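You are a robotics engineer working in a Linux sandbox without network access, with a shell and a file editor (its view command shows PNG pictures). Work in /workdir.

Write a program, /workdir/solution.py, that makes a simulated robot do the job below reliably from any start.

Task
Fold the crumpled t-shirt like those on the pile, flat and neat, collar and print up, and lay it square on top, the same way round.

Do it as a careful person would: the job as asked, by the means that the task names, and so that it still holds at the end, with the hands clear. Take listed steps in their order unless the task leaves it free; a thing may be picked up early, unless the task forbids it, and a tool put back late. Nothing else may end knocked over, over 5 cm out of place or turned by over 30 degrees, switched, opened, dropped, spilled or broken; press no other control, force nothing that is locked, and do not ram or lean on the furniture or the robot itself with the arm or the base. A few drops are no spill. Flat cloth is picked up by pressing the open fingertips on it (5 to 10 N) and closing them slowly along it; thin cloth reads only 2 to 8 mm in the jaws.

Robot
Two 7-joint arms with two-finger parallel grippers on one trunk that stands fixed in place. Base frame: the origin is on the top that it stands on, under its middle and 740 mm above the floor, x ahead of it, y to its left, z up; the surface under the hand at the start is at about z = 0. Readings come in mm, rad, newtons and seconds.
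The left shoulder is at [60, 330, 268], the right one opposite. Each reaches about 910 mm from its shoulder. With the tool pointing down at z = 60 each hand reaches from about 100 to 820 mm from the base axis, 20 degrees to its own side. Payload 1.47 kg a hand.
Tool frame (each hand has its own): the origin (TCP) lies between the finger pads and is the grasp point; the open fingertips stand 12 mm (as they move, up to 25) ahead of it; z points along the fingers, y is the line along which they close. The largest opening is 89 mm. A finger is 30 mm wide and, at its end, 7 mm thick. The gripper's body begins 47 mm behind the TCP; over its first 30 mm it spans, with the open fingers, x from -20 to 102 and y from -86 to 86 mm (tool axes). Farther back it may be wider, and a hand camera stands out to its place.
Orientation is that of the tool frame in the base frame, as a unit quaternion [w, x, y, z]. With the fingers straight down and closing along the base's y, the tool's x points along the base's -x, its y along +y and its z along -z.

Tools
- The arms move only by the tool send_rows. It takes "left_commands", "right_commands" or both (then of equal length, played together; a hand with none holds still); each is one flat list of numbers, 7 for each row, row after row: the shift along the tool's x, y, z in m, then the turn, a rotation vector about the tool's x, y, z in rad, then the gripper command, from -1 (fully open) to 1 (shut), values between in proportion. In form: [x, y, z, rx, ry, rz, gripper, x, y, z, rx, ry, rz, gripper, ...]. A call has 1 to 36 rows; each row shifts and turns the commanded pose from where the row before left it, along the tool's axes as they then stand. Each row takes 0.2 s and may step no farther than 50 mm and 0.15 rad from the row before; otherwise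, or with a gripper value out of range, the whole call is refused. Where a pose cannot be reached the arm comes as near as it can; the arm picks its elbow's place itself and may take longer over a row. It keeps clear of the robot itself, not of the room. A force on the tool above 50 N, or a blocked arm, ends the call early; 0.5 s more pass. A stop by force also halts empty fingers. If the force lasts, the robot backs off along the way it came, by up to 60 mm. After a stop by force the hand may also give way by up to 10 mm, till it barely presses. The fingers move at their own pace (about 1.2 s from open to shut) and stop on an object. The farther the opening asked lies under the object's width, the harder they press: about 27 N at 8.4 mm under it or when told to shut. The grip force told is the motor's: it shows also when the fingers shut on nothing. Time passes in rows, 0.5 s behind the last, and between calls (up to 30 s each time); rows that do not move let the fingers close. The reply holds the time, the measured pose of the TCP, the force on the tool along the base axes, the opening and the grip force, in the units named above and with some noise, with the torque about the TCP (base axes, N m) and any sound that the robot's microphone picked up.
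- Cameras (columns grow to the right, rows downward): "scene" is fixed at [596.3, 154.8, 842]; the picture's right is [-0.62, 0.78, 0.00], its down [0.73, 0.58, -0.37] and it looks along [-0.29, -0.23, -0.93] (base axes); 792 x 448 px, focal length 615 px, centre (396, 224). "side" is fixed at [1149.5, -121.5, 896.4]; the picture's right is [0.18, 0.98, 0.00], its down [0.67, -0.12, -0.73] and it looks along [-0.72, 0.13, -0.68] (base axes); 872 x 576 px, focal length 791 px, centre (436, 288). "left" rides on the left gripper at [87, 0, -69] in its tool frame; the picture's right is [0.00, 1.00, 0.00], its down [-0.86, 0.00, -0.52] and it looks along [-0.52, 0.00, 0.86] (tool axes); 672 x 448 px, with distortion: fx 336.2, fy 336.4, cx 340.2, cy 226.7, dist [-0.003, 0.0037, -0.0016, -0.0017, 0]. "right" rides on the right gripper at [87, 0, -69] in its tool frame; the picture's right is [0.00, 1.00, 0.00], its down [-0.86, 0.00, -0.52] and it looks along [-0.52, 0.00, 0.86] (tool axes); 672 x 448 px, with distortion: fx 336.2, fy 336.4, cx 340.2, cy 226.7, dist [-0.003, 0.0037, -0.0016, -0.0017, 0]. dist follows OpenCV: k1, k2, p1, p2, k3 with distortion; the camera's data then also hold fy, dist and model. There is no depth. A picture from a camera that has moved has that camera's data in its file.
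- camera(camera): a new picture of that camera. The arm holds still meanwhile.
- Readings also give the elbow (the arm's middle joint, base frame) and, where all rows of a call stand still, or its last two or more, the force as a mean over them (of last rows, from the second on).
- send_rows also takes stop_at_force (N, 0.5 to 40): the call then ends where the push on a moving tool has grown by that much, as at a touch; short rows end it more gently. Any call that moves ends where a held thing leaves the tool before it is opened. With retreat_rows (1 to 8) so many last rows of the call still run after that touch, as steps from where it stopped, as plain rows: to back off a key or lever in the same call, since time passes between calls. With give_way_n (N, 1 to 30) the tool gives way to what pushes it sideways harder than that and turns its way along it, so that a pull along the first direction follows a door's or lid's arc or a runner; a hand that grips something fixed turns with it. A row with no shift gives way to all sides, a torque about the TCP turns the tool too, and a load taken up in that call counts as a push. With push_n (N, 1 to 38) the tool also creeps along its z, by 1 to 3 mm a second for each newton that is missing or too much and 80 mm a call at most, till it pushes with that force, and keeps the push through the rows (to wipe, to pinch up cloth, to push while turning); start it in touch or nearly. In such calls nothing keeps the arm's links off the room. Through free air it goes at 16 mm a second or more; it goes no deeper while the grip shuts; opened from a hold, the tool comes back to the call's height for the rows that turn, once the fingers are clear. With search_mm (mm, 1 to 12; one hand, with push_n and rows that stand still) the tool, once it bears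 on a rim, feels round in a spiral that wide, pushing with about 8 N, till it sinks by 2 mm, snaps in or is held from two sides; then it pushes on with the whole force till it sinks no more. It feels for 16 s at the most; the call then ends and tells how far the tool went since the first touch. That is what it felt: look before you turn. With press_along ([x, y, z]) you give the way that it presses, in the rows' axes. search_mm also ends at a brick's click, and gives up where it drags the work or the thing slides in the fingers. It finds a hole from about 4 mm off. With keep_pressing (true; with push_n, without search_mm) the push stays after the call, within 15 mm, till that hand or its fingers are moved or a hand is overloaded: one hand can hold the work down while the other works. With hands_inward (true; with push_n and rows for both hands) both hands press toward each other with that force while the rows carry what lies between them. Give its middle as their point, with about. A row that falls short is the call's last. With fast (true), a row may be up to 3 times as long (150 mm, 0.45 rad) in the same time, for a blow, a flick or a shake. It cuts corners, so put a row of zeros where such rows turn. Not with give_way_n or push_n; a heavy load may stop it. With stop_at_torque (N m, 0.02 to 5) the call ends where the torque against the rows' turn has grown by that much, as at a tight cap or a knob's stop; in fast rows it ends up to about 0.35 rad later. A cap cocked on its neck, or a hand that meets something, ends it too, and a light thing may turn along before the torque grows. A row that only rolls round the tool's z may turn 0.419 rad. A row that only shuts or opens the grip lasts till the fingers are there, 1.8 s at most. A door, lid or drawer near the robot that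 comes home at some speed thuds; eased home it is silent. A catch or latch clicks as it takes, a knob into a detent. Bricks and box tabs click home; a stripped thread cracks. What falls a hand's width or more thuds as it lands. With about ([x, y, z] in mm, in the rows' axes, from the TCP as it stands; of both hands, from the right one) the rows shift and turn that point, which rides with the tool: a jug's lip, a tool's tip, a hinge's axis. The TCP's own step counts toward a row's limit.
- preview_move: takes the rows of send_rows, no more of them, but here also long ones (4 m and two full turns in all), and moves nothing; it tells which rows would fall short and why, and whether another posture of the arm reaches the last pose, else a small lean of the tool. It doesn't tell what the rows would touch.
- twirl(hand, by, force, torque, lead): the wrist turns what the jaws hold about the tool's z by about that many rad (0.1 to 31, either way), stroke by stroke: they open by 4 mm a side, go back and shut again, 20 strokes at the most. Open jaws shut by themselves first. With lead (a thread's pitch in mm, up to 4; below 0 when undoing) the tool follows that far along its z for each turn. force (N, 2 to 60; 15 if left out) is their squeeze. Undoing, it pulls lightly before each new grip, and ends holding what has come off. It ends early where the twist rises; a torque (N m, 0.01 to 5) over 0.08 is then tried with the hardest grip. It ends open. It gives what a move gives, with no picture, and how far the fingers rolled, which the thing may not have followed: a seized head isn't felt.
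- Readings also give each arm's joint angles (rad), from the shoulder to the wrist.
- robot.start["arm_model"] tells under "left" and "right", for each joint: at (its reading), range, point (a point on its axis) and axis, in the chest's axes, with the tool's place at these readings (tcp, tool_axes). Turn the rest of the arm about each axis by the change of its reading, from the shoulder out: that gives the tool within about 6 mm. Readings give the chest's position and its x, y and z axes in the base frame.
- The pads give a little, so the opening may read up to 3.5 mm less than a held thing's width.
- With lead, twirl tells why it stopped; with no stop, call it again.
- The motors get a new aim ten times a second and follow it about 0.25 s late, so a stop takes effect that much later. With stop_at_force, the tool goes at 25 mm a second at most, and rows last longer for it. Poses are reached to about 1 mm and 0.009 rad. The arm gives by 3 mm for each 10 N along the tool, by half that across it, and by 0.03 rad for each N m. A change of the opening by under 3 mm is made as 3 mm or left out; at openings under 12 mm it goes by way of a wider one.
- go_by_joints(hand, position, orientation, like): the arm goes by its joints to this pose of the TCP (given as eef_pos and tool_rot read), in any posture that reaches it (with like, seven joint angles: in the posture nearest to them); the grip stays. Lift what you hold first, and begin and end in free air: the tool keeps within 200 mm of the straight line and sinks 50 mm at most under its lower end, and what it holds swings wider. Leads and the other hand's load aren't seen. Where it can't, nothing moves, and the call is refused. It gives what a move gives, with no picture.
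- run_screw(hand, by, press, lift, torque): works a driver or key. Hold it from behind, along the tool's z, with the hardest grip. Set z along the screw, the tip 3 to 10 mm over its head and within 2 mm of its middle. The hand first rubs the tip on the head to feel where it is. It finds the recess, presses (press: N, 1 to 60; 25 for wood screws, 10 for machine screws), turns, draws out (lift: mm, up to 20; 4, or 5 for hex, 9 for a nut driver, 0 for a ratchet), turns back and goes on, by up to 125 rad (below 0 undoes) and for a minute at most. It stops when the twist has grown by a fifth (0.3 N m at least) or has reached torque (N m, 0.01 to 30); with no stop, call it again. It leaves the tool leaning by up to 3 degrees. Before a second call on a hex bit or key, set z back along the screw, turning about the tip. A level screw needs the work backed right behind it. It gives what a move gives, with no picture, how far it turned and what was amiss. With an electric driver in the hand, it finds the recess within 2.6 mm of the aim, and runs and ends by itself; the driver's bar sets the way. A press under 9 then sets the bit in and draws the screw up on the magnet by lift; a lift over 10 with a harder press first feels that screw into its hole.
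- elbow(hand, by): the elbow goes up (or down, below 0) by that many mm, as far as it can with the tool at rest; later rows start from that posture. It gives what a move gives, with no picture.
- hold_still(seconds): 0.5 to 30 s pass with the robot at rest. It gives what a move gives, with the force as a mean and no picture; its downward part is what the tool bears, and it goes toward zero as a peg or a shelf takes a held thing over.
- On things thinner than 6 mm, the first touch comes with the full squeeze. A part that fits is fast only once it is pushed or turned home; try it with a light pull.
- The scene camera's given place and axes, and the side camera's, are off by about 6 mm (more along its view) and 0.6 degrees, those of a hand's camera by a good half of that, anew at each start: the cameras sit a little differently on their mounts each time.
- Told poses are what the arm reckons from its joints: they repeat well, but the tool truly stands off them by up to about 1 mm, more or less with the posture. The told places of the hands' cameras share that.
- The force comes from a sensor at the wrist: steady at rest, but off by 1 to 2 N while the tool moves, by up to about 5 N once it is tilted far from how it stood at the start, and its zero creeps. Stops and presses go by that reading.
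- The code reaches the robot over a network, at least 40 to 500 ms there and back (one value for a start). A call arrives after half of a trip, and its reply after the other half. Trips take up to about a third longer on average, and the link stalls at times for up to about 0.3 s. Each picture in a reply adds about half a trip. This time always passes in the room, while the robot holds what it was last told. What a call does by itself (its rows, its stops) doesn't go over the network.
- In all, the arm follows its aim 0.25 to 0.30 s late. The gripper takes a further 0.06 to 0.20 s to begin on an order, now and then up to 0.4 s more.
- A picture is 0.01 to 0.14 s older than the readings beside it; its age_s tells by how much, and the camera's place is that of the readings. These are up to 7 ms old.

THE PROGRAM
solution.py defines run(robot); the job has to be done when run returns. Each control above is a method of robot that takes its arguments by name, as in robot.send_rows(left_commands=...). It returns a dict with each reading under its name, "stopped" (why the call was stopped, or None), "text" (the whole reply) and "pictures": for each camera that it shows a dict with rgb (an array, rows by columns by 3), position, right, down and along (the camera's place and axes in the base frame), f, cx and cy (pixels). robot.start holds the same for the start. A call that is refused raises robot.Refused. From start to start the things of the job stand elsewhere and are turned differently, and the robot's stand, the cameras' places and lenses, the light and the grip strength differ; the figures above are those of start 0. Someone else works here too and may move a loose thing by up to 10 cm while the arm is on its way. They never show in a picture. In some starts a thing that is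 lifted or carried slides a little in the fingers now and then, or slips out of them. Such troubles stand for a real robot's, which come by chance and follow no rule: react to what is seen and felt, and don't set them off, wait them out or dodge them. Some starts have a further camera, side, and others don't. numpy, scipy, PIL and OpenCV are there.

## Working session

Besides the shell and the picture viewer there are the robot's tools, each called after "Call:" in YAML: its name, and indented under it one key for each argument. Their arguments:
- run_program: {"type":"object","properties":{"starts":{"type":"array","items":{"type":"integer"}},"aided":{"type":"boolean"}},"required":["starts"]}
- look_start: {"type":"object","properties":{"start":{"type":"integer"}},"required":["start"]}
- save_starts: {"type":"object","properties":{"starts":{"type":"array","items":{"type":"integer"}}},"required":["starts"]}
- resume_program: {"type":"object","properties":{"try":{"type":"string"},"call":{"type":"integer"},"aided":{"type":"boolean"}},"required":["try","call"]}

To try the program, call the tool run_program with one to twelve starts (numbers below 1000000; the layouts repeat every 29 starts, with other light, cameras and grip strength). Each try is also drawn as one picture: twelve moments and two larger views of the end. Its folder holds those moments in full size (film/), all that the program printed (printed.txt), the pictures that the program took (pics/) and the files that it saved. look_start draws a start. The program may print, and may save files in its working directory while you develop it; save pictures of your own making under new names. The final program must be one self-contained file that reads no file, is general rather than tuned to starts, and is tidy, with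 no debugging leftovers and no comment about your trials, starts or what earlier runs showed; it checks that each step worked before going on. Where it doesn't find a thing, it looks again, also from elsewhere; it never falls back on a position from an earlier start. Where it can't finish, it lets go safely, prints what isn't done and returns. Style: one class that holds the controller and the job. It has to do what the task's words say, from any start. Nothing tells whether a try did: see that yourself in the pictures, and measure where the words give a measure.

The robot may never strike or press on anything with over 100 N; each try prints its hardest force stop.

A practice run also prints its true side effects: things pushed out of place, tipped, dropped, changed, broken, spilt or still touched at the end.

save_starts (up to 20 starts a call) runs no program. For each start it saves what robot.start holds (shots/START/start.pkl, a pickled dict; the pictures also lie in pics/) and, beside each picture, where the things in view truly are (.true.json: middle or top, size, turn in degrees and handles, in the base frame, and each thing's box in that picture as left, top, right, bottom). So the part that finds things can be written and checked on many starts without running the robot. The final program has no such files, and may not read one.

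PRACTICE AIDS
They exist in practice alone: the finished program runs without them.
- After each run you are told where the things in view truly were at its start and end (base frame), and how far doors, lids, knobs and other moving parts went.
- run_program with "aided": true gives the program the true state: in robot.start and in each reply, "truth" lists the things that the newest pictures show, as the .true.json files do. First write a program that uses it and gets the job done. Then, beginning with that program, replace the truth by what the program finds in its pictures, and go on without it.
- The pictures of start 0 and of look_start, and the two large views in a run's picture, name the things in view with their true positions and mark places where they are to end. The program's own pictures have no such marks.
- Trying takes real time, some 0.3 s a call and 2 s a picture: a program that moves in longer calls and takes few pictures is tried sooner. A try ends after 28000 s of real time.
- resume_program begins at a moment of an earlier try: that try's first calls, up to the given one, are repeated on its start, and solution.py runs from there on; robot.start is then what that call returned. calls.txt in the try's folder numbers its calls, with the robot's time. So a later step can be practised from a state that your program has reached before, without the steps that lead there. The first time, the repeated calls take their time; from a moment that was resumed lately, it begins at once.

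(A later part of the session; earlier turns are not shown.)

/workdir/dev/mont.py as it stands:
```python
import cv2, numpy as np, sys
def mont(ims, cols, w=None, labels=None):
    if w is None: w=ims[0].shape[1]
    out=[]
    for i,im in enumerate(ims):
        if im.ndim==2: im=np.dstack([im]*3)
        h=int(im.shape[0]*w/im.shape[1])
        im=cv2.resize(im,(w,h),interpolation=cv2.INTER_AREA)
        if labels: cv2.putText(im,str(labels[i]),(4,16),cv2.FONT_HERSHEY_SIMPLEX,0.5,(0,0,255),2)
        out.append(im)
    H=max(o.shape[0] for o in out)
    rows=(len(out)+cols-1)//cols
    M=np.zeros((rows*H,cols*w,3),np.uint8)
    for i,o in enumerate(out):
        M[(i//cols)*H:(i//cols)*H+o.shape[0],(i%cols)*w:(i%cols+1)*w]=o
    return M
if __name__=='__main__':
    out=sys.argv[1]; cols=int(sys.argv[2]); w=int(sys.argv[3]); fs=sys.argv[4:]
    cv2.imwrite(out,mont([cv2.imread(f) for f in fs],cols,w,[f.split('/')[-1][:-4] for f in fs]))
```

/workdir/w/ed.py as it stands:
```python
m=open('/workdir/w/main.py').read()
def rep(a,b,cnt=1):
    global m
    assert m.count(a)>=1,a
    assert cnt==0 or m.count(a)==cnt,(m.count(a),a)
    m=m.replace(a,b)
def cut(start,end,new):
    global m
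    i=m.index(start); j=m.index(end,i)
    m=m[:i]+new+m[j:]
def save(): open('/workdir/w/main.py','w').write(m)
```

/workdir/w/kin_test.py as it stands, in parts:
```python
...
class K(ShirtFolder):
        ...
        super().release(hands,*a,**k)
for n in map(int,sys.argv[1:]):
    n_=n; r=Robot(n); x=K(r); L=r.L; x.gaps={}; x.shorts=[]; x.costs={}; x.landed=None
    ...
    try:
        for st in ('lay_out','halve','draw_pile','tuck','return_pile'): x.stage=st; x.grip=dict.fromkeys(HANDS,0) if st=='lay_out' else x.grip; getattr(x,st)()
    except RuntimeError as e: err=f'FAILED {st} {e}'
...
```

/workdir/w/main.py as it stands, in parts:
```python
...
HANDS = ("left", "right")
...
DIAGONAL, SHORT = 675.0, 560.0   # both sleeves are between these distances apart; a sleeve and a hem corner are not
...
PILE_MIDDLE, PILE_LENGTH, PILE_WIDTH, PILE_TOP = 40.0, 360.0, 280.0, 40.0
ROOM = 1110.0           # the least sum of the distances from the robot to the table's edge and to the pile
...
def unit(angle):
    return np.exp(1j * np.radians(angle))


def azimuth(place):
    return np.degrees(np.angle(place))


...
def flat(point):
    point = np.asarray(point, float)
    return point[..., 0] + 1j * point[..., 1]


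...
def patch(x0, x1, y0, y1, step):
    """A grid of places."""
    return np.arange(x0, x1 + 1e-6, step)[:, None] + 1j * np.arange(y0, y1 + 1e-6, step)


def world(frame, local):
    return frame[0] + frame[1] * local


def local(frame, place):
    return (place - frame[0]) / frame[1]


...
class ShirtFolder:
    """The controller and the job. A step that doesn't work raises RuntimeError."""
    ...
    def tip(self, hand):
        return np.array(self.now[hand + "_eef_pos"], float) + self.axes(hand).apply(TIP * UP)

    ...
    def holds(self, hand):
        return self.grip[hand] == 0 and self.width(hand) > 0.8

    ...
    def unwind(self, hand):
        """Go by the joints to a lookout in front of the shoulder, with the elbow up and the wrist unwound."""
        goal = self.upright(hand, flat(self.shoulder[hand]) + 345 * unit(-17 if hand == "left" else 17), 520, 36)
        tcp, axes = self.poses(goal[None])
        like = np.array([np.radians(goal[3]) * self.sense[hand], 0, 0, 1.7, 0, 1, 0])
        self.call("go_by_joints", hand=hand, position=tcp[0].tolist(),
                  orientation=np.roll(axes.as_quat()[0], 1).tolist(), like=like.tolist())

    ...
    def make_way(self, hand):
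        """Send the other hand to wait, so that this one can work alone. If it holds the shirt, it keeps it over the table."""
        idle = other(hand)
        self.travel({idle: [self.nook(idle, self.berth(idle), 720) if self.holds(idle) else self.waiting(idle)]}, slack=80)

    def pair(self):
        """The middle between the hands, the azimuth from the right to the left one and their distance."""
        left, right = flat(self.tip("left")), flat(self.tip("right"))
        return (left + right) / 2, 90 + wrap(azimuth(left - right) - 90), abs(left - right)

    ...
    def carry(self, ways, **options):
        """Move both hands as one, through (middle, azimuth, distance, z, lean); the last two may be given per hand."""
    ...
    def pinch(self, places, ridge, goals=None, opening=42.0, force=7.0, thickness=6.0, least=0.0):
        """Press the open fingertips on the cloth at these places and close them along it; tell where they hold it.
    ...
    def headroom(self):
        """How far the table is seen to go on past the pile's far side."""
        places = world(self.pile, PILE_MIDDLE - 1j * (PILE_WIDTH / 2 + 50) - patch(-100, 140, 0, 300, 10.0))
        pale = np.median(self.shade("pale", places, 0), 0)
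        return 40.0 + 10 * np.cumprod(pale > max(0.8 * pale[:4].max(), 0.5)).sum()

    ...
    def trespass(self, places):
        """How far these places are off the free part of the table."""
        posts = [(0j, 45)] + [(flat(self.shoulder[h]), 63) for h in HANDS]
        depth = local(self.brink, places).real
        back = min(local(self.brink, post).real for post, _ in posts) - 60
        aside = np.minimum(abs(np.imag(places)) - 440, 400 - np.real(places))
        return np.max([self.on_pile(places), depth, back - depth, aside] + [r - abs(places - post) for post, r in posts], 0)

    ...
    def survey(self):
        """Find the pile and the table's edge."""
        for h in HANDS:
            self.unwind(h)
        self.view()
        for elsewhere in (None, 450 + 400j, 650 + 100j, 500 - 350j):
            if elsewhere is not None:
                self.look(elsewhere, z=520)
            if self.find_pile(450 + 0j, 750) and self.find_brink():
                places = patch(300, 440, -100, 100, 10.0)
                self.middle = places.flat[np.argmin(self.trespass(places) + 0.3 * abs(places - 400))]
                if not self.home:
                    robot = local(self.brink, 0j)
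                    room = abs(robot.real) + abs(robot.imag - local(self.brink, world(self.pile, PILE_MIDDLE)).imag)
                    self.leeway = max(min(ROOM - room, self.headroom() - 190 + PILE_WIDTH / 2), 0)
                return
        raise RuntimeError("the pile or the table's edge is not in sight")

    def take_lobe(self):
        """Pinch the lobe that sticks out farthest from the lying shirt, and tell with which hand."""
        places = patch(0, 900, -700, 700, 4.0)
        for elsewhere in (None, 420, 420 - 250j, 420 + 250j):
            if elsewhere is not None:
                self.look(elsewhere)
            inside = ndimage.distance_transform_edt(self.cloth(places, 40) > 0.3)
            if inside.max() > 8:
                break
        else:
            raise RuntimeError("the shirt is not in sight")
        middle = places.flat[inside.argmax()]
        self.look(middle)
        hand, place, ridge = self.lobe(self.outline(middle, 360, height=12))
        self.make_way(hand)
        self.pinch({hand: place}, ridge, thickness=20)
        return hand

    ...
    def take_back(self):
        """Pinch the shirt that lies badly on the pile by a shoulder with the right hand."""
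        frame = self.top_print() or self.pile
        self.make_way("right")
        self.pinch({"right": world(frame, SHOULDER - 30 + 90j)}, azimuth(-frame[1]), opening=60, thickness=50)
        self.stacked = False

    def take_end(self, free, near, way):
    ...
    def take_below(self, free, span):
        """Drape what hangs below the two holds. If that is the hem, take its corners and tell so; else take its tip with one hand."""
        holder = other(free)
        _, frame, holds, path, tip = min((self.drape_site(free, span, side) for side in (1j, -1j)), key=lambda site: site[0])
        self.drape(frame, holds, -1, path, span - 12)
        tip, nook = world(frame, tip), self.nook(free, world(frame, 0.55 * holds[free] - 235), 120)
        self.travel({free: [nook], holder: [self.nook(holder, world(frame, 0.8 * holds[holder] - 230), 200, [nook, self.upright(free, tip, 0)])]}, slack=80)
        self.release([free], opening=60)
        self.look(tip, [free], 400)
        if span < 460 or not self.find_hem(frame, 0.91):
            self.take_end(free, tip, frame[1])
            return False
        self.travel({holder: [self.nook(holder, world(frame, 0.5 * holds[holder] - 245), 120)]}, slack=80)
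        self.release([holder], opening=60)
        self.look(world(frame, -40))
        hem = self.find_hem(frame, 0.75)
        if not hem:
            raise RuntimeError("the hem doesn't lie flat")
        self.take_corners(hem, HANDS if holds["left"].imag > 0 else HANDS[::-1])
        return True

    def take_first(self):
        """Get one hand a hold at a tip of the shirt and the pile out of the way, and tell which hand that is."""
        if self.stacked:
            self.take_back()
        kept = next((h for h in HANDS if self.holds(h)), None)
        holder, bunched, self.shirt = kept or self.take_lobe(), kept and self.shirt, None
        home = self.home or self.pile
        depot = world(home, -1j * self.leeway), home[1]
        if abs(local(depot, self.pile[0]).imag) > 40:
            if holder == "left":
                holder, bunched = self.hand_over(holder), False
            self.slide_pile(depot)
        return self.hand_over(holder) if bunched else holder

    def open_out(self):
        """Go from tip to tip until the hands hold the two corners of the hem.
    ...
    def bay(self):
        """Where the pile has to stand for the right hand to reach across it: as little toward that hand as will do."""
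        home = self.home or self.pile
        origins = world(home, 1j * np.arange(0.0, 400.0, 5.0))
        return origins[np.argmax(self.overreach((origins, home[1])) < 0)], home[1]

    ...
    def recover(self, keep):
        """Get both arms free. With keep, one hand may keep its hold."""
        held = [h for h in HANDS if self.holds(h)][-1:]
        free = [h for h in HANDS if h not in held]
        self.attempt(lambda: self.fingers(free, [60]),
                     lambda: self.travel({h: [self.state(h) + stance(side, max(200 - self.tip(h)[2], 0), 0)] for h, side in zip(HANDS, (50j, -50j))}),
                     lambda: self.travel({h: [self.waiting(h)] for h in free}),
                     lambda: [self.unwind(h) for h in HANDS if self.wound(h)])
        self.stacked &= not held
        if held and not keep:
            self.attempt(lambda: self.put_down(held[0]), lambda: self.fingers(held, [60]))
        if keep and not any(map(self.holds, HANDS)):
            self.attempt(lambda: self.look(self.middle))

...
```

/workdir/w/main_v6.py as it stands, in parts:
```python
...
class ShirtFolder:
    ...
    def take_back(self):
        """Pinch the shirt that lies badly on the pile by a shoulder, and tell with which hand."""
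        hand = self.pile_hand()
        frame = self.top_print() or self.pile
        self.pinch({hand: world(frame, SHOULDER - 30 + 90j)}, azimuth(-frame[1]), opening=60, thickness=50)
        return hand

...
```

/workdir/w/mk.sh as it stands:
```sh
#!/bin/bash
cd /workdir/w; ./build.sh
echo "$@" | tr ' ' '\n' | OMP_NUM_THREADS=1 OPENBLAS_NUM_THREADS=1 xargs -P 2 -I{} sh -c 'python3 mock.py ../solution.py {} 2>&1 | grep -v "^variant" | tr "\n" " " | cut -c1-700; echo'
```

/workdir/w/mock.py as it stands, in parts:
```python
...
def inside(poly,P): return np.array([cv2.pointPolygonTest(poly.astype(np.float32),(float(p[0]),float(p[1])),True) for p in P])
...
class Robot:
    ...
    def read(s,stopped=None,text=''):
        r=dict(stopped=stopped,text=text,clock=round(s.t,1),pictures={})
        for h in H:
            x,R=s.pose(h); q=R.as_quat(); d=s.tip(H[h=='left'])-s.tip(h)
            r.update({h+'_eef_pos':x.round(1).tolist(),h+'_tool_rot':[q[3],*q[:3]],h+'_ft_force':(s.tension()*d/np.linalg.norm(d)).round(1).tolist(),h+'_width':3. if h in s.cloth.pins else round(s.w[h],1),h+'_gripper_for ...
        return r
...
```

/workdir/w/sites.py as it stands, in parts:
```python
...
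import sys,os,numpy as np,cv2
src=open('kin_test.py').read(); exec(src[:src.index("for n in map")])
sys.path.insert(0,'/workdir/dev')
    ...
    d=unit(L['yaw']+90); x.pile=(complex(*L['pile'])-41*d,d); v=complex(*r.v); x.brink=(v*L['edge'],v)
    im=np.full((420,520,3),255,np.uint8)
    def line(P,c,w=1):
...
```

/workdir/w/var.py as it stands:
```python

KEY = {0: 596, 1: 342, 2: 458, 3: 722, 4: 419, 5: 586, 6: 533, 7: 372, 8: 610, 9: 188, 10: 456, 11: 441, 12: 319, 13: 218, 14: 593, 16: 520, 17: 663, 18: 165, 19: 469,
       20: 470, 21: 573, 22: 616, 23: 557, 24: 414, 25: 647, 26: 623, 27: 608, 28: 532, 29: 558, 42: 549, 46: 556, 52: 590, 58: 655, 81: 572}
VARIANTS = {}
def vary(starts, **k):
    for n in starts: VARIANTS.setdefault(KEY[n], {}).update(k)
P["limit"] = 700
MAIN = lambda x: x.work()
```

View /tmp/a.png

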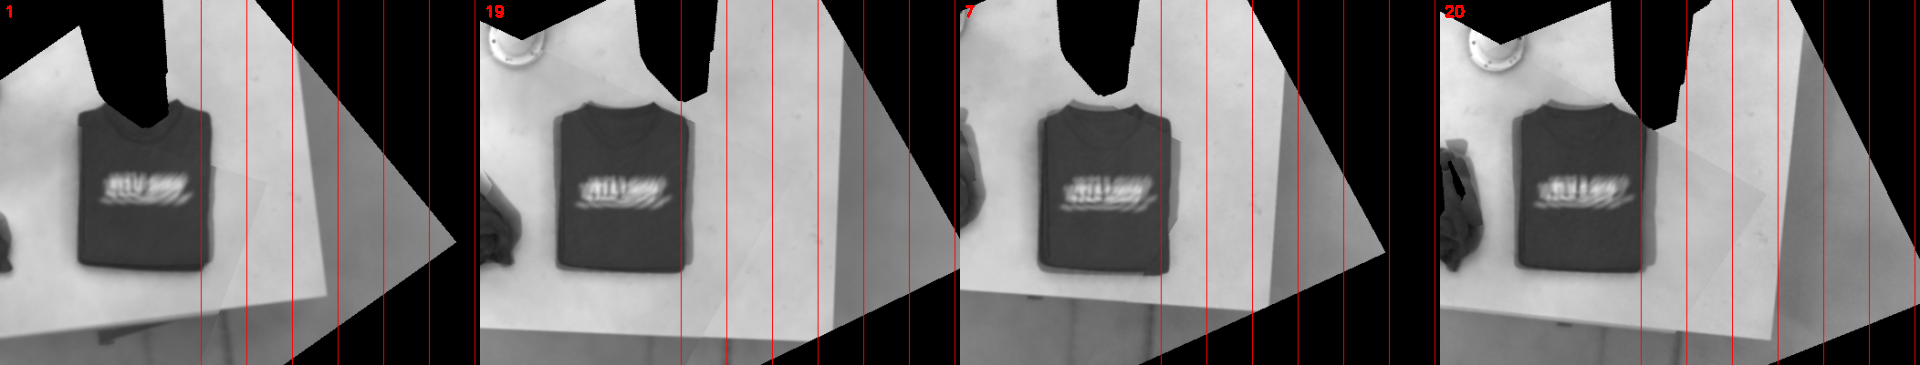

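```bash
cd /workdir/w; python3 - <<'P'
exec(open('ed.py').read())
rep('''        if span < 460 or not self.find_hem(frame, 0.91):''','''        if not (460 < span < 700 and self.find_hem(frame, 0.96 if span < SHORT else 0.91)):''')
rep('''self.headroom() - 190 + PILE_WIDTH / 2), 0)''','''self.headroom() - 50), 0)''')
save()
P
cat > kin_open.py <<'P'
"""kinematics only: opening on all layouts"""
import sys,os,numpy as np
src=open('kin_test.py').read(); exec(src[:src.index("for n in map")])
class O(K):
    def plan(s,*a):
        c,f=ShirtFolder.plan(s,*a); s.costs.setdefault(s.stage,[]).append(round(c)); s.last=f; return c,f
    def take_lobe(s):
        h=s.first; s.make_way(h); s.pinch({h:complex(*s.robot.L['heap'])+100*unit(-135)},45); return h
    def outline(s,near,*a,**k): return near+np.array([0,1j,1])
    def end(s,points,way): return points[0]+(way*40 if s.stage.startswith('low') else 0)+s.rng.normal(0,25)+1j*s.rng.normal(0,35), azimuth(-way)+s.rng.normal(0,20)
    def stretch(s,limit,pull):
        span=s.spans.pop(0) if s.spans else 440; m,a,_=s.pair(); s.carry([(m,a,span,s.tip('left')[2],0j)],slack=80); return span
    def find_hem(s,frame,least): return frame if s.span==630 else None
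    def take_below(s,free,span): s.span=span; s.stage=f'{span}{free[0]}'; return super().take_below(free,span)
    def take_lowest(s,h): s.stage='low'+h[0]; super().take_lowest(h)
    def take_corners(s,hem,order): s.pinch({h:world(hem,-32+212*side) for h,side in zip(order,(1j,-1j))},azimuth(hem[1])+90)
    def top_print(s):
        super().top_print(); return s.pile
    def detour(s,a,b):
        w=super().detour(a,b); s.det+=max(map(len,w.values()))>1; return w
for n in map(int,sys.argv[1:]):
  for first,spans in (('right',[712,630]),('right',[712,510,630]),('left',[712,630])):
    n_=n; r=Robot(n); x=O(r); L=r.L; x.gaps={}; x.shorts=[]; x.costs={}; x.first=first; x.spans=list(spans); x.rng=np.random.default_rng(n); x.det=0
    d=unit(L['yaw']+90); x.pile=(complex(*L['pile'])-41*d,d); v=complex(*r.v); x.brink=(v*L['edge'],v)
    pl=patch(300,440,-100,100,10.0); x.middle=pl.flat[np.argmin(x.trespass(pl)+0.3*abs(pl-400))]
    ro=local(x.brink,0j); x.leeway=max(ROOM-abs(ro.real)-abs(ro.imag-local(x.brink,world(x.pile,40)).imag),0)
    for h in HANDS: x.unwind(h)
    err=''
    try:
        x.stage='first'; x.open_out(); t=r.t
        for st in ('lay_out','halve','draw_pile','tuck','return_pile') if os.environ.get('ALL') and spans==[712,630] and first=='right' else (): x.stage=st; x.stretch=lambda *a:K.stretch(x,*a); getattr(x,st)()
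    except RuntimeError as e: err=f'FAILED {x.stage} {e}'
    print(n,first[0],round(x.leeway),'t',round(r.t),'det',x.det,'gap',min(x.gaps.values()),{k:min(c) for k,c in x.costs.items()},err,x.shorts[:2],flush=True)
P
time (seq 0 28 | ALL=1 OMP_NUM_THREADS=1 OPENBLAS_NUM_THREADS=1 xargs -P 2 -n 5 python3 kin_open.py | sort -s -n | cut -c1-330)
```

```text
0 r 0 t 181 det 0 gap 25 {'lowr': 0, '712l': 0, '630l': 0, 'lay_out': 6, 'halve': 6}  []
0 r 0 t 94 det 0 gap 127 {'lowr': 0, '712l': 0, '510r': 0, '630r': 0}  []
0 l 0 t 76 det 0 gap 127 {'lowl': 1, '712r': 0, '630r': 0}  []
1 r 129 t 211 det 0 gap 92 {'lowr': 10, '712l': 1, '630l': 6, 'lay_out': 87, 'halve': 89}  []
1 r 129 t 123 det 1 gap 23 {'lowr': 10, '712l': 1, '510r': 7, '630r': 6}  []
1 l 129 t 116 det 0 gap 94 {'lowl': 2, 'lowr': 10, '712l': 1, '630l': 6}  []
2 r 0 t 190 det 1 gap 36 {'lowr': 0, '712l': 0, '630l': 0, 'lay_out': 3, 'halve': 6}  []
2 r 0 t 96 det 0 gap 90 {'lowr': 0, '712l': 0, '510r': 0, '630r': 0}  []
2 l 0 t 76 det 0 gap 140 {'lowl': 1, '712r': 0, '630r': 0}  []
3 r 0 t 177 det 0 gap 76 {'lowr': 0, '712l': 0, '630l': 0, 'lay_out': 8, 'halve': 2}  []
3 r 0 t 96 det 0 gap 123 {'lowr': 0, '712l': 0, '510r': 0, '630r': 0}  []
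3 l 0 t 77 det 0 gap 160 {'lowl': 1, '712r': 0, '630r': 0}  []
4 r 0 t 177 det 0 gap 86 {'lowr': 0, '712l': 2, '630l': 1, 'lay_out': 23, 'halve': 6}  []
4 r 0 t 95 det 1 gap 68 {'lowr': 0, '712l': 2, '510r': 1, '630r': 1}  []
4 l 0 t 74 det 0 gap 116 {'lowl': 1, '712r': 1, '630r': 1}  []
5 r 0 t 177 det 0 gap 76 {'lowr': 1, '712l': 1, '630l': 1, 'lay_out': 29, 'halve': 2}  []
5 r 0 t 97 det 0 gap 179 {'lowr': 1, '712l': 1, '510r': 1, '630r': 1}  []
5 l 0 t 78 det 0 gap 148 {'lowl': 1, '712r': 1, '630r': 1}  []
6 r 0 t 181 det 0 gap 89 {'lowr': 2, '712l': 3, '630l': 1, 'lay_out': 36, 'halve': 14}  []
6 r 0 t 102 det 1 gap 36 {'lowr': 2, '712l': 3, '510r': 1, '630r': 1}  []
6 l 0 t 78 det 0 gap 176 {'lowl': 1, '712r': 1, '630r': 1}  []
7 r 53 t 200 det 0 gap 88 {'lowr': 4, '712l': 3, '630l': 2, 'lay_out': 51, 'halve': 43}  []
7   LOW 510r travel spread 15 1 / 21 [[496, 277, 200, -7, 0, 0], [114, 239, 70, 183, -45, -2]]
7 r 53 t 121 det 1 gap 15 {'lowr': 4, '712l': 3, '510r': 2, '630r': 2}  []
7 l 53 t 115 det 0 gap 124 {'lowl': 1, 'lowr': 4, '712l': 3, '630l': 2}  []
8 r 0 t 176 det 0 gap 76 {'lowr': 0, '712l': 1, '630l': 1, 'lay_out': 16, 'halve': 2}  []
8 r 0 t 95 det 0 gap 111 {'lowr': 0, '712l': 1, '510r': 1, '630r': 1}  []
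8 l 0 t 74 det 0 gap 122 {'lowl': 1, '712r': 1, '630r': 1}  []
9 r 0 t 190 det 1 gap 57 {'lowr': 1, '712l': 0, '630l': 0, 'lay_out': 8, 'halve': 7}  []
9 r 0 t 94 det 0 gap 91 {'lowr': 1, '712l': 0, '510r': 0, '630r': 0}  []
9 l 0 t 74 det 0 gap 177 {'lowl': 0, '712r': 0, '630r': 0}  []
10 r 26 t 180 det 0 gap 42 {'lowr': 2, '712l': 13, '630l': 8, 'lay_out': 51, 'halve': 23}  []
10 r 26 t 99 det 0 gap 82 {'lowr': 2, '712l': 13, '510r': 6, '630r': 8}  []
10 l 26 t 81 det 0 gap 126 {'lowl': 2, '712r': 3, '630r': 8}  []
11 r 0 t 192 det 0 gap 89 {'lowr': 1, '712l': 1, '630l': 0, 'lay_out': 14, 'halve': 18}  []
11 r 0 t 96 det 0 gap 57 {'lowr': 1, '712l': 1, '510r': 1, '630r': 0}  []
11 l 0 t 77 det 0 gap 184 {'lowl': 1, '712r': 0, '630r': 0}  []
12 r 0 t 181 det 0 gap 44 {'lowr': 4, '712l': 1, '630l': 1, 'lay_out': 37, 'halve': 47}  []
12 r 0 t 97 det 1 gap 74 {'lowr': 4, '712l': 1, '510r': 2, '630r': 1}  []
12 l 0 t 78 det 0 gap 183 {'lowl': 1, '712r': 1, '630r': 1}  []
13 r 0 t 178 det 0 gap 48 {'lowr': 0, '712l': 0, '630l': 0, 'lay_out': 2, 'halve': 1}  []
13 r 0 t 96 det 0 gap 108 {'lowr': 0, '712l': 0, '510r': 0, '630r': 0}  []
13 l 0 t 76 det 0 gap 181 {'lowl': 0, '712r': 0, '630r': 0}  []
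14 r 0 t 188 det 0 gap 76 {'lowr': 0, '712l': 0, '630l': 0, 'lay_out': 7, 'halve': 2}  []
14 r 0 t 96 det 0 gap 93 {'lowr': 0, '712l': 0, '510r': 0, '630r': 0}  []
14 l 0 t 75 det 0 gap 76 {'lowl': 1, '712r': 0, '630r': 0}  []
15 r 0 t 189 det 0 gap 86 {'lowr': 0, '712l': 1, '630l': 0, 'lay_out': 13, 'halve': 5}  []
15 r 0 t 95 det 0 gap 88 {'lowr': 0, '712l': 1, '510r': 0, '630r': 0}  []
15 l 0 t 74 det 0 gap 155 {'lowl': 1, '712r': 0, '630r': 0}  []
16 r 0 t 189 det 0 gap 86 {'lowr': 0, '712l': 0, '630l': 0, 'lay_out': 10, 'halve': 6}  []
16 r 0 t 95 det 0 gap 123 {'lowr': 0, '712l': 0, '510r': 0, '630r': 0}  []
16 l 0 t 75 det 0 gap 123 {'lowl': 1, '712r': 0, '630r': 0}  []
17 r 32 t 178 det 0 gap 27 {'lowr': 1, '712l': 0, '630l': 0, 'lay_out': 7, 'halve': 6}  []
17 r 32 t 97 det 0 gap 53 {'lowr': 1, '712l': 0, '510r': 0, '630r': 0}  []
17 l 32 t 76 det 0 gap 54 {'lowl': 1, '712r': 0, '630r': 0}  []
18 r 28 t 149 det 1 gap 123 {'lowr': 0, '712l': 1, '630l': 1, 'lay_out': 20, 'halve': 1}  [('first', 'right hand out of reach row 27 0.03 [ 3.', [[379, 416, 470, 15, 30, 8], [102, -238, 26, 45, 40, 41]]), ('lowr', 'right hand out of reach row 4 0.02 [ 3.0', [[379, 416, 470, 15, 30, 8], [229, 158, 800, 71, 22, 62]])]
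18 r 28 t 103 det 1 gap 84 {'lowr': 0, '712l': 1, '510r': 1, '630r': 1}  [('first', 'right hand out of reach row 27 0.03 [ 3.', [[379, 416, 470, 15, 30, 8], [102, -238, 26, 45, 40, 41]]), ('lowr', 'right hand out of reach row 4 0.02 [ 3.0', [[379, 416, 470, 15, 30, 8], [229, 158, 800, 71, 22, 62]])]
18   LOW lowl travel take_lowest 6 16 / 37 [[107, -234, 380, -135, 0, -1], [379, -415, 470, -15, 30, -8]]
18 l 28 t 79 det 2 gap 6 {'lowl': 1, '712r': 1, '630r': 1}  []
19 r 144 t 175 det 0 gap 83 {'lowr': 1, '712l': 5, '630l': 2, 'lay_out': 48, 'halve': 30}  []
19 r 144 t 116 det 1 gap 102 {'lowr': 1, '712l': 5, '510r': 1, '630r': 2}  []
19 l 144 t 115 det 0 gap 91 {'lowl': 9, 'lowr': 1, '712l': 5, '630l': 2}  []
20 r 228 t 177 det 0 gap 80 {'lowr': 4, '712l': 3, '630l': 2, 'lay_out': 49, 'halve': 110}  []
20 r 228 t 118 det 0 gap 60 {'lowr': 4, '712l': 3, '510r': 3, '630r': 2}  []
20 l 228 t 116 det 0 gap 96 {'lowl': 23, 'lowr': 4, '712l': 3, '630l': 2}  []
21 r 0 t 178 det 1 gap 40 {'lowr': 1, '712l': 3, '630l': 1, 'lay_out': 22, 'halve': 4}  []
21 r 0 t 101 det 0 gap 179 {'lowr': 1, '712l': 3, '510r': 2, '630r': 1}  []
21 l 0 t 78 det 0 gap 61 {'lowl': 2, '712r': 1, '630r': 1}  []
22 r 0 t 191 det 0 gap 43 {'lowr': 1, '712l': 1, '630l': 1, 'lay_out': 27, 'halve': 20}  []
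22 r 0 t 101 det 0 gap 22 {'lowr': 1, '712l': 1, '510r': 1, '630r': 1}  []
22 l 0 t 78 det 0 gap 178 {'lowl': 1, '712r': 1, '630r': 1}  []
23 r 0 t 177 det 0 gap 43 {'lowr': 0, '712l': 0, '630l': 0, 'lay_out': 6, 'halve': 1}  []
23 r 0 t 95 det 0 gap 109 {'lowr': 0, '712l': 0, '510r': 0, '630r': 0}  []
23 l 0 t 78 det 0 gap 109 {'lowl': 1, '712r': 0, '630r': 0}  []
24 r 0 t 176 det 0 gap 76 {'lowr': 1, '712l': 1, '630l': 1, 'lay_out': 18, 'halve': 3}  []
24 r 0 t 97 det 0 gap 179 {'lowr': 1, '712l': 1, '510r': 1, '630r': 1}  []
24 l 0 t 77 det 0 gap 104 {'lowl': 1, '712r': 1, '630r': 1}  []
25 r 29 t 174 det 0 gap 39 {'lowr': 0, '712l': 0, '630l': 0, 'lay_out': 6, 'halve': 2}  []
25 r 29 t 93 det 0 gap 147 {'lowr': 0, '712l': 0, '510r': 0, '630r': 0}  []
25 l 29 t 73 det 0 gap 84 {'lowl': 1, '712r': 0, '630r': 0}  []
26 r 7 t 172 det 0 gap 49 {'lowr': 0, '712l': 0, '630l': 0, 'lay_out': 6, 'halve': 1}  []
26 r 7 t 93 det 0 gap 162 {'lowr': 0, '712l': 0, '510r': 0, '630r': 0}  []
26 l 7 t 74 det 0 gap 135 {'lowl': 1, '712r': 0, '630r': 0}  []
27 r 0 t 190 det 1 gap 57 {'lowr': 0, '712l': 1, '630l': 0, 'lay_out': 8, 'halve': 11}  []
27 r 0 t 94 det 0 gap 88 {'lowr': 0, '712l': 1, '510r': 0, '630r': 0}  []
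27 l 0 t 76 det 0 gap 178 {'lowl': 0, '712r': 0, '630r': 0}  []
28 r 0 t 187 det 0 gap 76 {'lowr': 0, '712l': 0, '630l': 0, 'lay_out': 8, 'halve': 2}  []
28 r 0 t 95 det 0 gap 111 {'lowr': 0, '712l': 0, '510r': 0, '630r': 0}  []
28 l 0 t 76 det 0 gap 132 {'lowl': 1, '712r': 0, '630r': 0}  []
real	4m9.164s
user	7m7.436s
sys	0m39.897s
```

```bash
cd /workdir/w; python3 - <<'P'
exec(open('ed.py').read())
rep('''        origins = world(home, 1j * np.arange(0.0, 400.0, 5.0))''','''        origins = world(home, 1j * np.arange(min(local(home, self.pile[0]).imag, 0), 400.0, 5.0))''')
save()
s=open('sites.py').read()
s=s.replace("    im=np.full((420","    ro=local(x.brink,0j); x.leeway=max(ROOM-abs(ro.real)-abs(ro.imag-local(x.brink,world(x.pile,40)).imag),0)\n    if x.leeway>40: x.home=x.pile; x.pile=(world(x.pile,-1j*x.leeway),d)\n    im=np.full((420")
open('sites.py','w').write(s)
P
python3 sites.py 1 20 12 7 19 10 6 18
```

```text
1 [87, 90] print -129 sh -45 (276-36j) 16
20 [49, 45] print -135 sh -56 (294-72j) 14
12 [37, 47] print -135 sh -53 (294-78j) 14
7 [51, 44] print -137 sh -53 (294-72j) 14
19 [48, 17] print -170 sh -66 (300-90j) 14
10 [51, 23] print -153 sh -67 (294-126j) 12
6 [35, 14] print -174 sh -72 (300-90j) 14
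18 [20, 1] print -422 sh -222 (336-24j) 28
```

View /tmp/a.png

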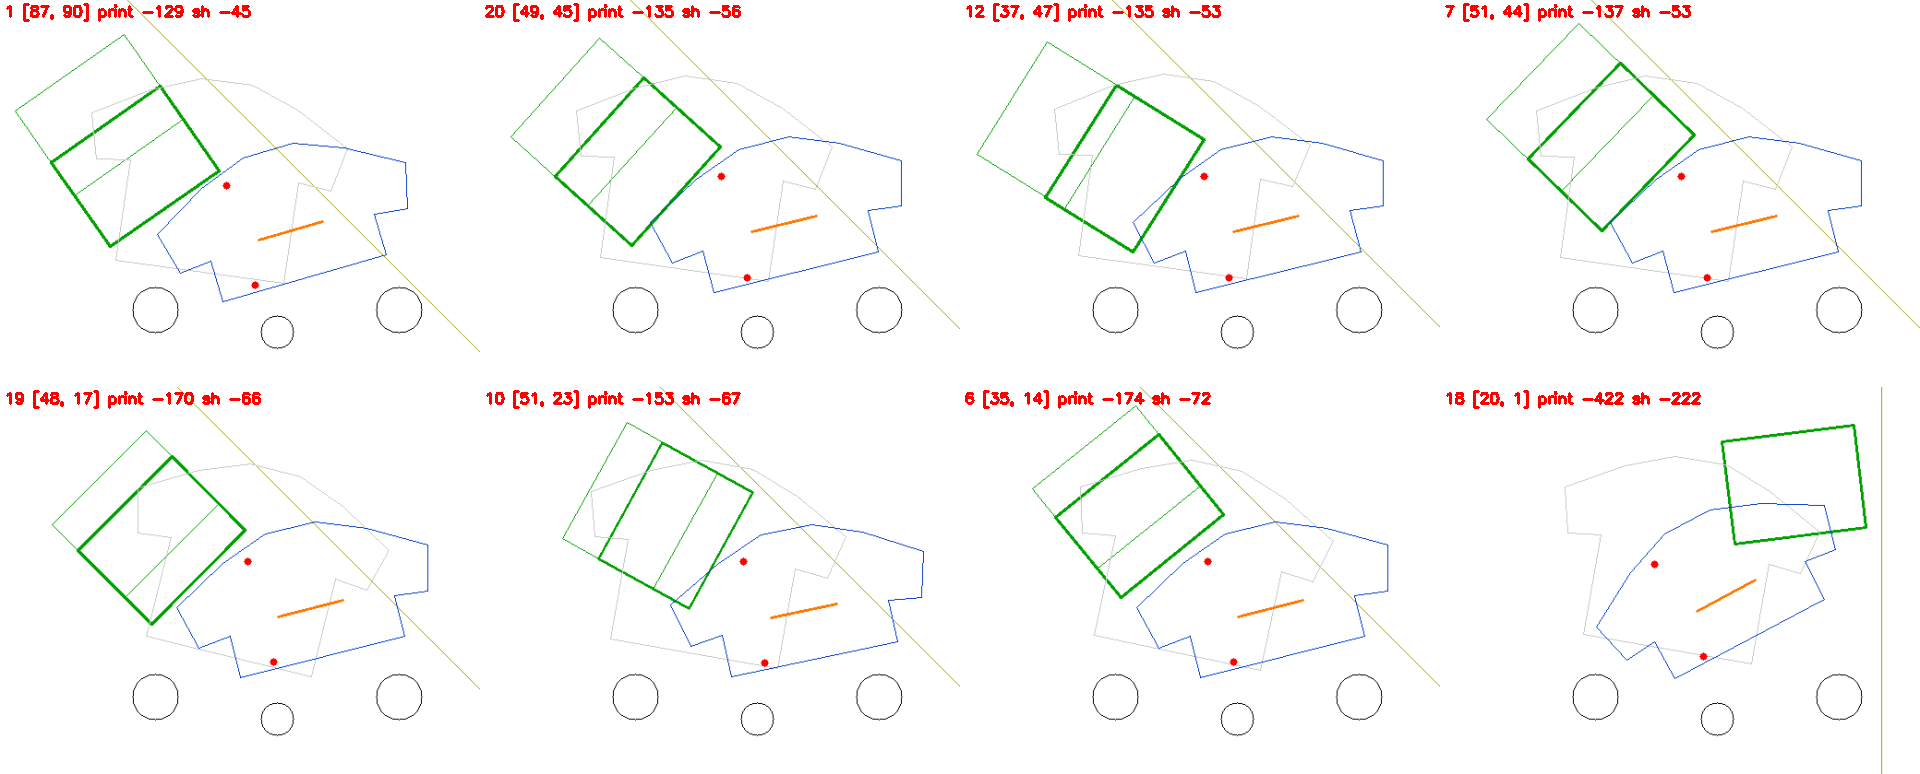

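```bash
cd /workdir/w; grep -H "IGNORED\|SQUARED" ../runs/02*/log.txt | cut -c1-150; python3 - <<'P'
exec(open('ed.py').read())
rep('''            if inside.max() > 8:
                break
        else:
            raise''','''            if inside.max() > 8:
                break
        else:
            if self.stacked:
                return self.take_back()
            raise''')
rep('''opening=60, thickness=50)
        self.stacked = False
''','''opening=60, thickness=50)
        return "right"
''')
rep('''by a shoulder with the right hand."""''','''by a shoulder, and tell with which hand."""''')
rep('''        if self.stacked:
            self.take_back()
        kept = next((h for h in HANDS if self.holds(h)), None)
        holder, bunched, self.shirt = kept or self.take_lobe(), kept and self.shirt, None
''','''        kept = next((h for h in HANDS if self.holds(h)), None)
        holder, bunched = kept or self.take_lobe(), self.stacked or kept and self.shirt
        self.shirt, self.stacked = None, False
''')
rep('''        self.stacked &= not held
        if held and not keep:
''','''        if held and not keep:
            self.stacked = False
''')
save()
P
sed -i 's/^P\["limit"\] = .*/P["limit"] = 350/' var.py; echo 'vary([13], left_first=1)' >> var.py; tail -5 var.py; ./mk.sh 19 13; cp main.py main_v7.py
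```

```text
../runs/020_start0/log.txt:[76] t=204 w=2659    SQUARED [[(426, -215), '34.8deg'], -148.7]
../runs/020_start10/log.txt:[81] t=210 w=2747    SQUARED [[(322, -113), '13.8deg'], -156.4]
../runs/020_start17/log.txt:[78] t=193 w=2487    SQUARED [[(404, -223), '32.3deg'], -125.5]
../runs/020_start19/log.txt:[72] t=201 w=3005    SQUARED [[(316, -91), '19.0deg'], -138.3]
../runs/020_start2/log.txt:[85] t=232 w=2712    SQUARED [[(351, -175), '12.9deg'], -155.6]
../runs/020_start23/log.txt:[76] t=182 w=2491    SQUARED [[(345, -195), '8.1deg'], -125.8]
../runs/020_start5/log.txt:[80] t=184 w=2695    SQUARED [[(332, -139), '17.3deg'], -137.0]
../runs/020_start9/log.txt:[86] t=236 w=2879    SQUARED [[(352, -175), '13.6deg'], -146.9]
../runs/021_start12/log.txt:[81] t=208 w=2358    SQUARED [[(329, -97), '13.4deg'], -147.5]
../runs/021_start9/log.txt:[87] t=247 w=2506    SQUARED [[(317, -188), '7.8deg'], -141.5]
    for n in starts: VARIANTS.setdefault(KEY[n], {}).update(k)
P["limit"] = 350
MAIN = lambda x: x.work()

vary([13], left_first=1)
The print lies 9 mm along and -30 mm across from the pile's, turned by 0 degrees; the cloth reaches -2 mm past the pile's edges. Starting over: the shirt doesn't lie square on the pile Traceback (most recent call last):   File "../solution.py", line 1290, in run     MAIN(x)     ~~~~^^^   File "../solution.py", line 1301, in <lambda>     MAIN = lambda x: x.work()                      ~~~~~~^^   File "../solution.py", line 1123, in work     step()     ~~~~^^   File "../solution.py", line 900, in open_out     holder = self.take_first()   File "../solution.py", line 893, in take_first     return self.hand_over(holder) if bunched else holder            ~~~~~~~~~~~~~~^^^^^^^^   File "../solution.p

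Starting over: the shirt doesn't come to lie with its print up Traceback (most recent call last):   File "../solution.py", line 1290, in run     MAIN(x)     ~~~~^^^   File "../solution.py", line 1301, in <lambda>     MAIN = lambda x: x.work()                      ~~~~~~^^   File "../solution.py", line 1123, in work     step()     ~~~~^^   File "../solution.py", line 907, in open_out     if self.take_below(free, span):        ~~~~~~~~~~~~~~~^^^^^^^^^^^^   File "../solution.py", line 1260, in method     result = getattr(ShirtFolder, name)(self, *a, **k)   File "../solution.py", line 867, in take_below     self.travel({free: [nook], holder: [self.nook(holder, world(frame, 0.8 * holds[holder] - 
```

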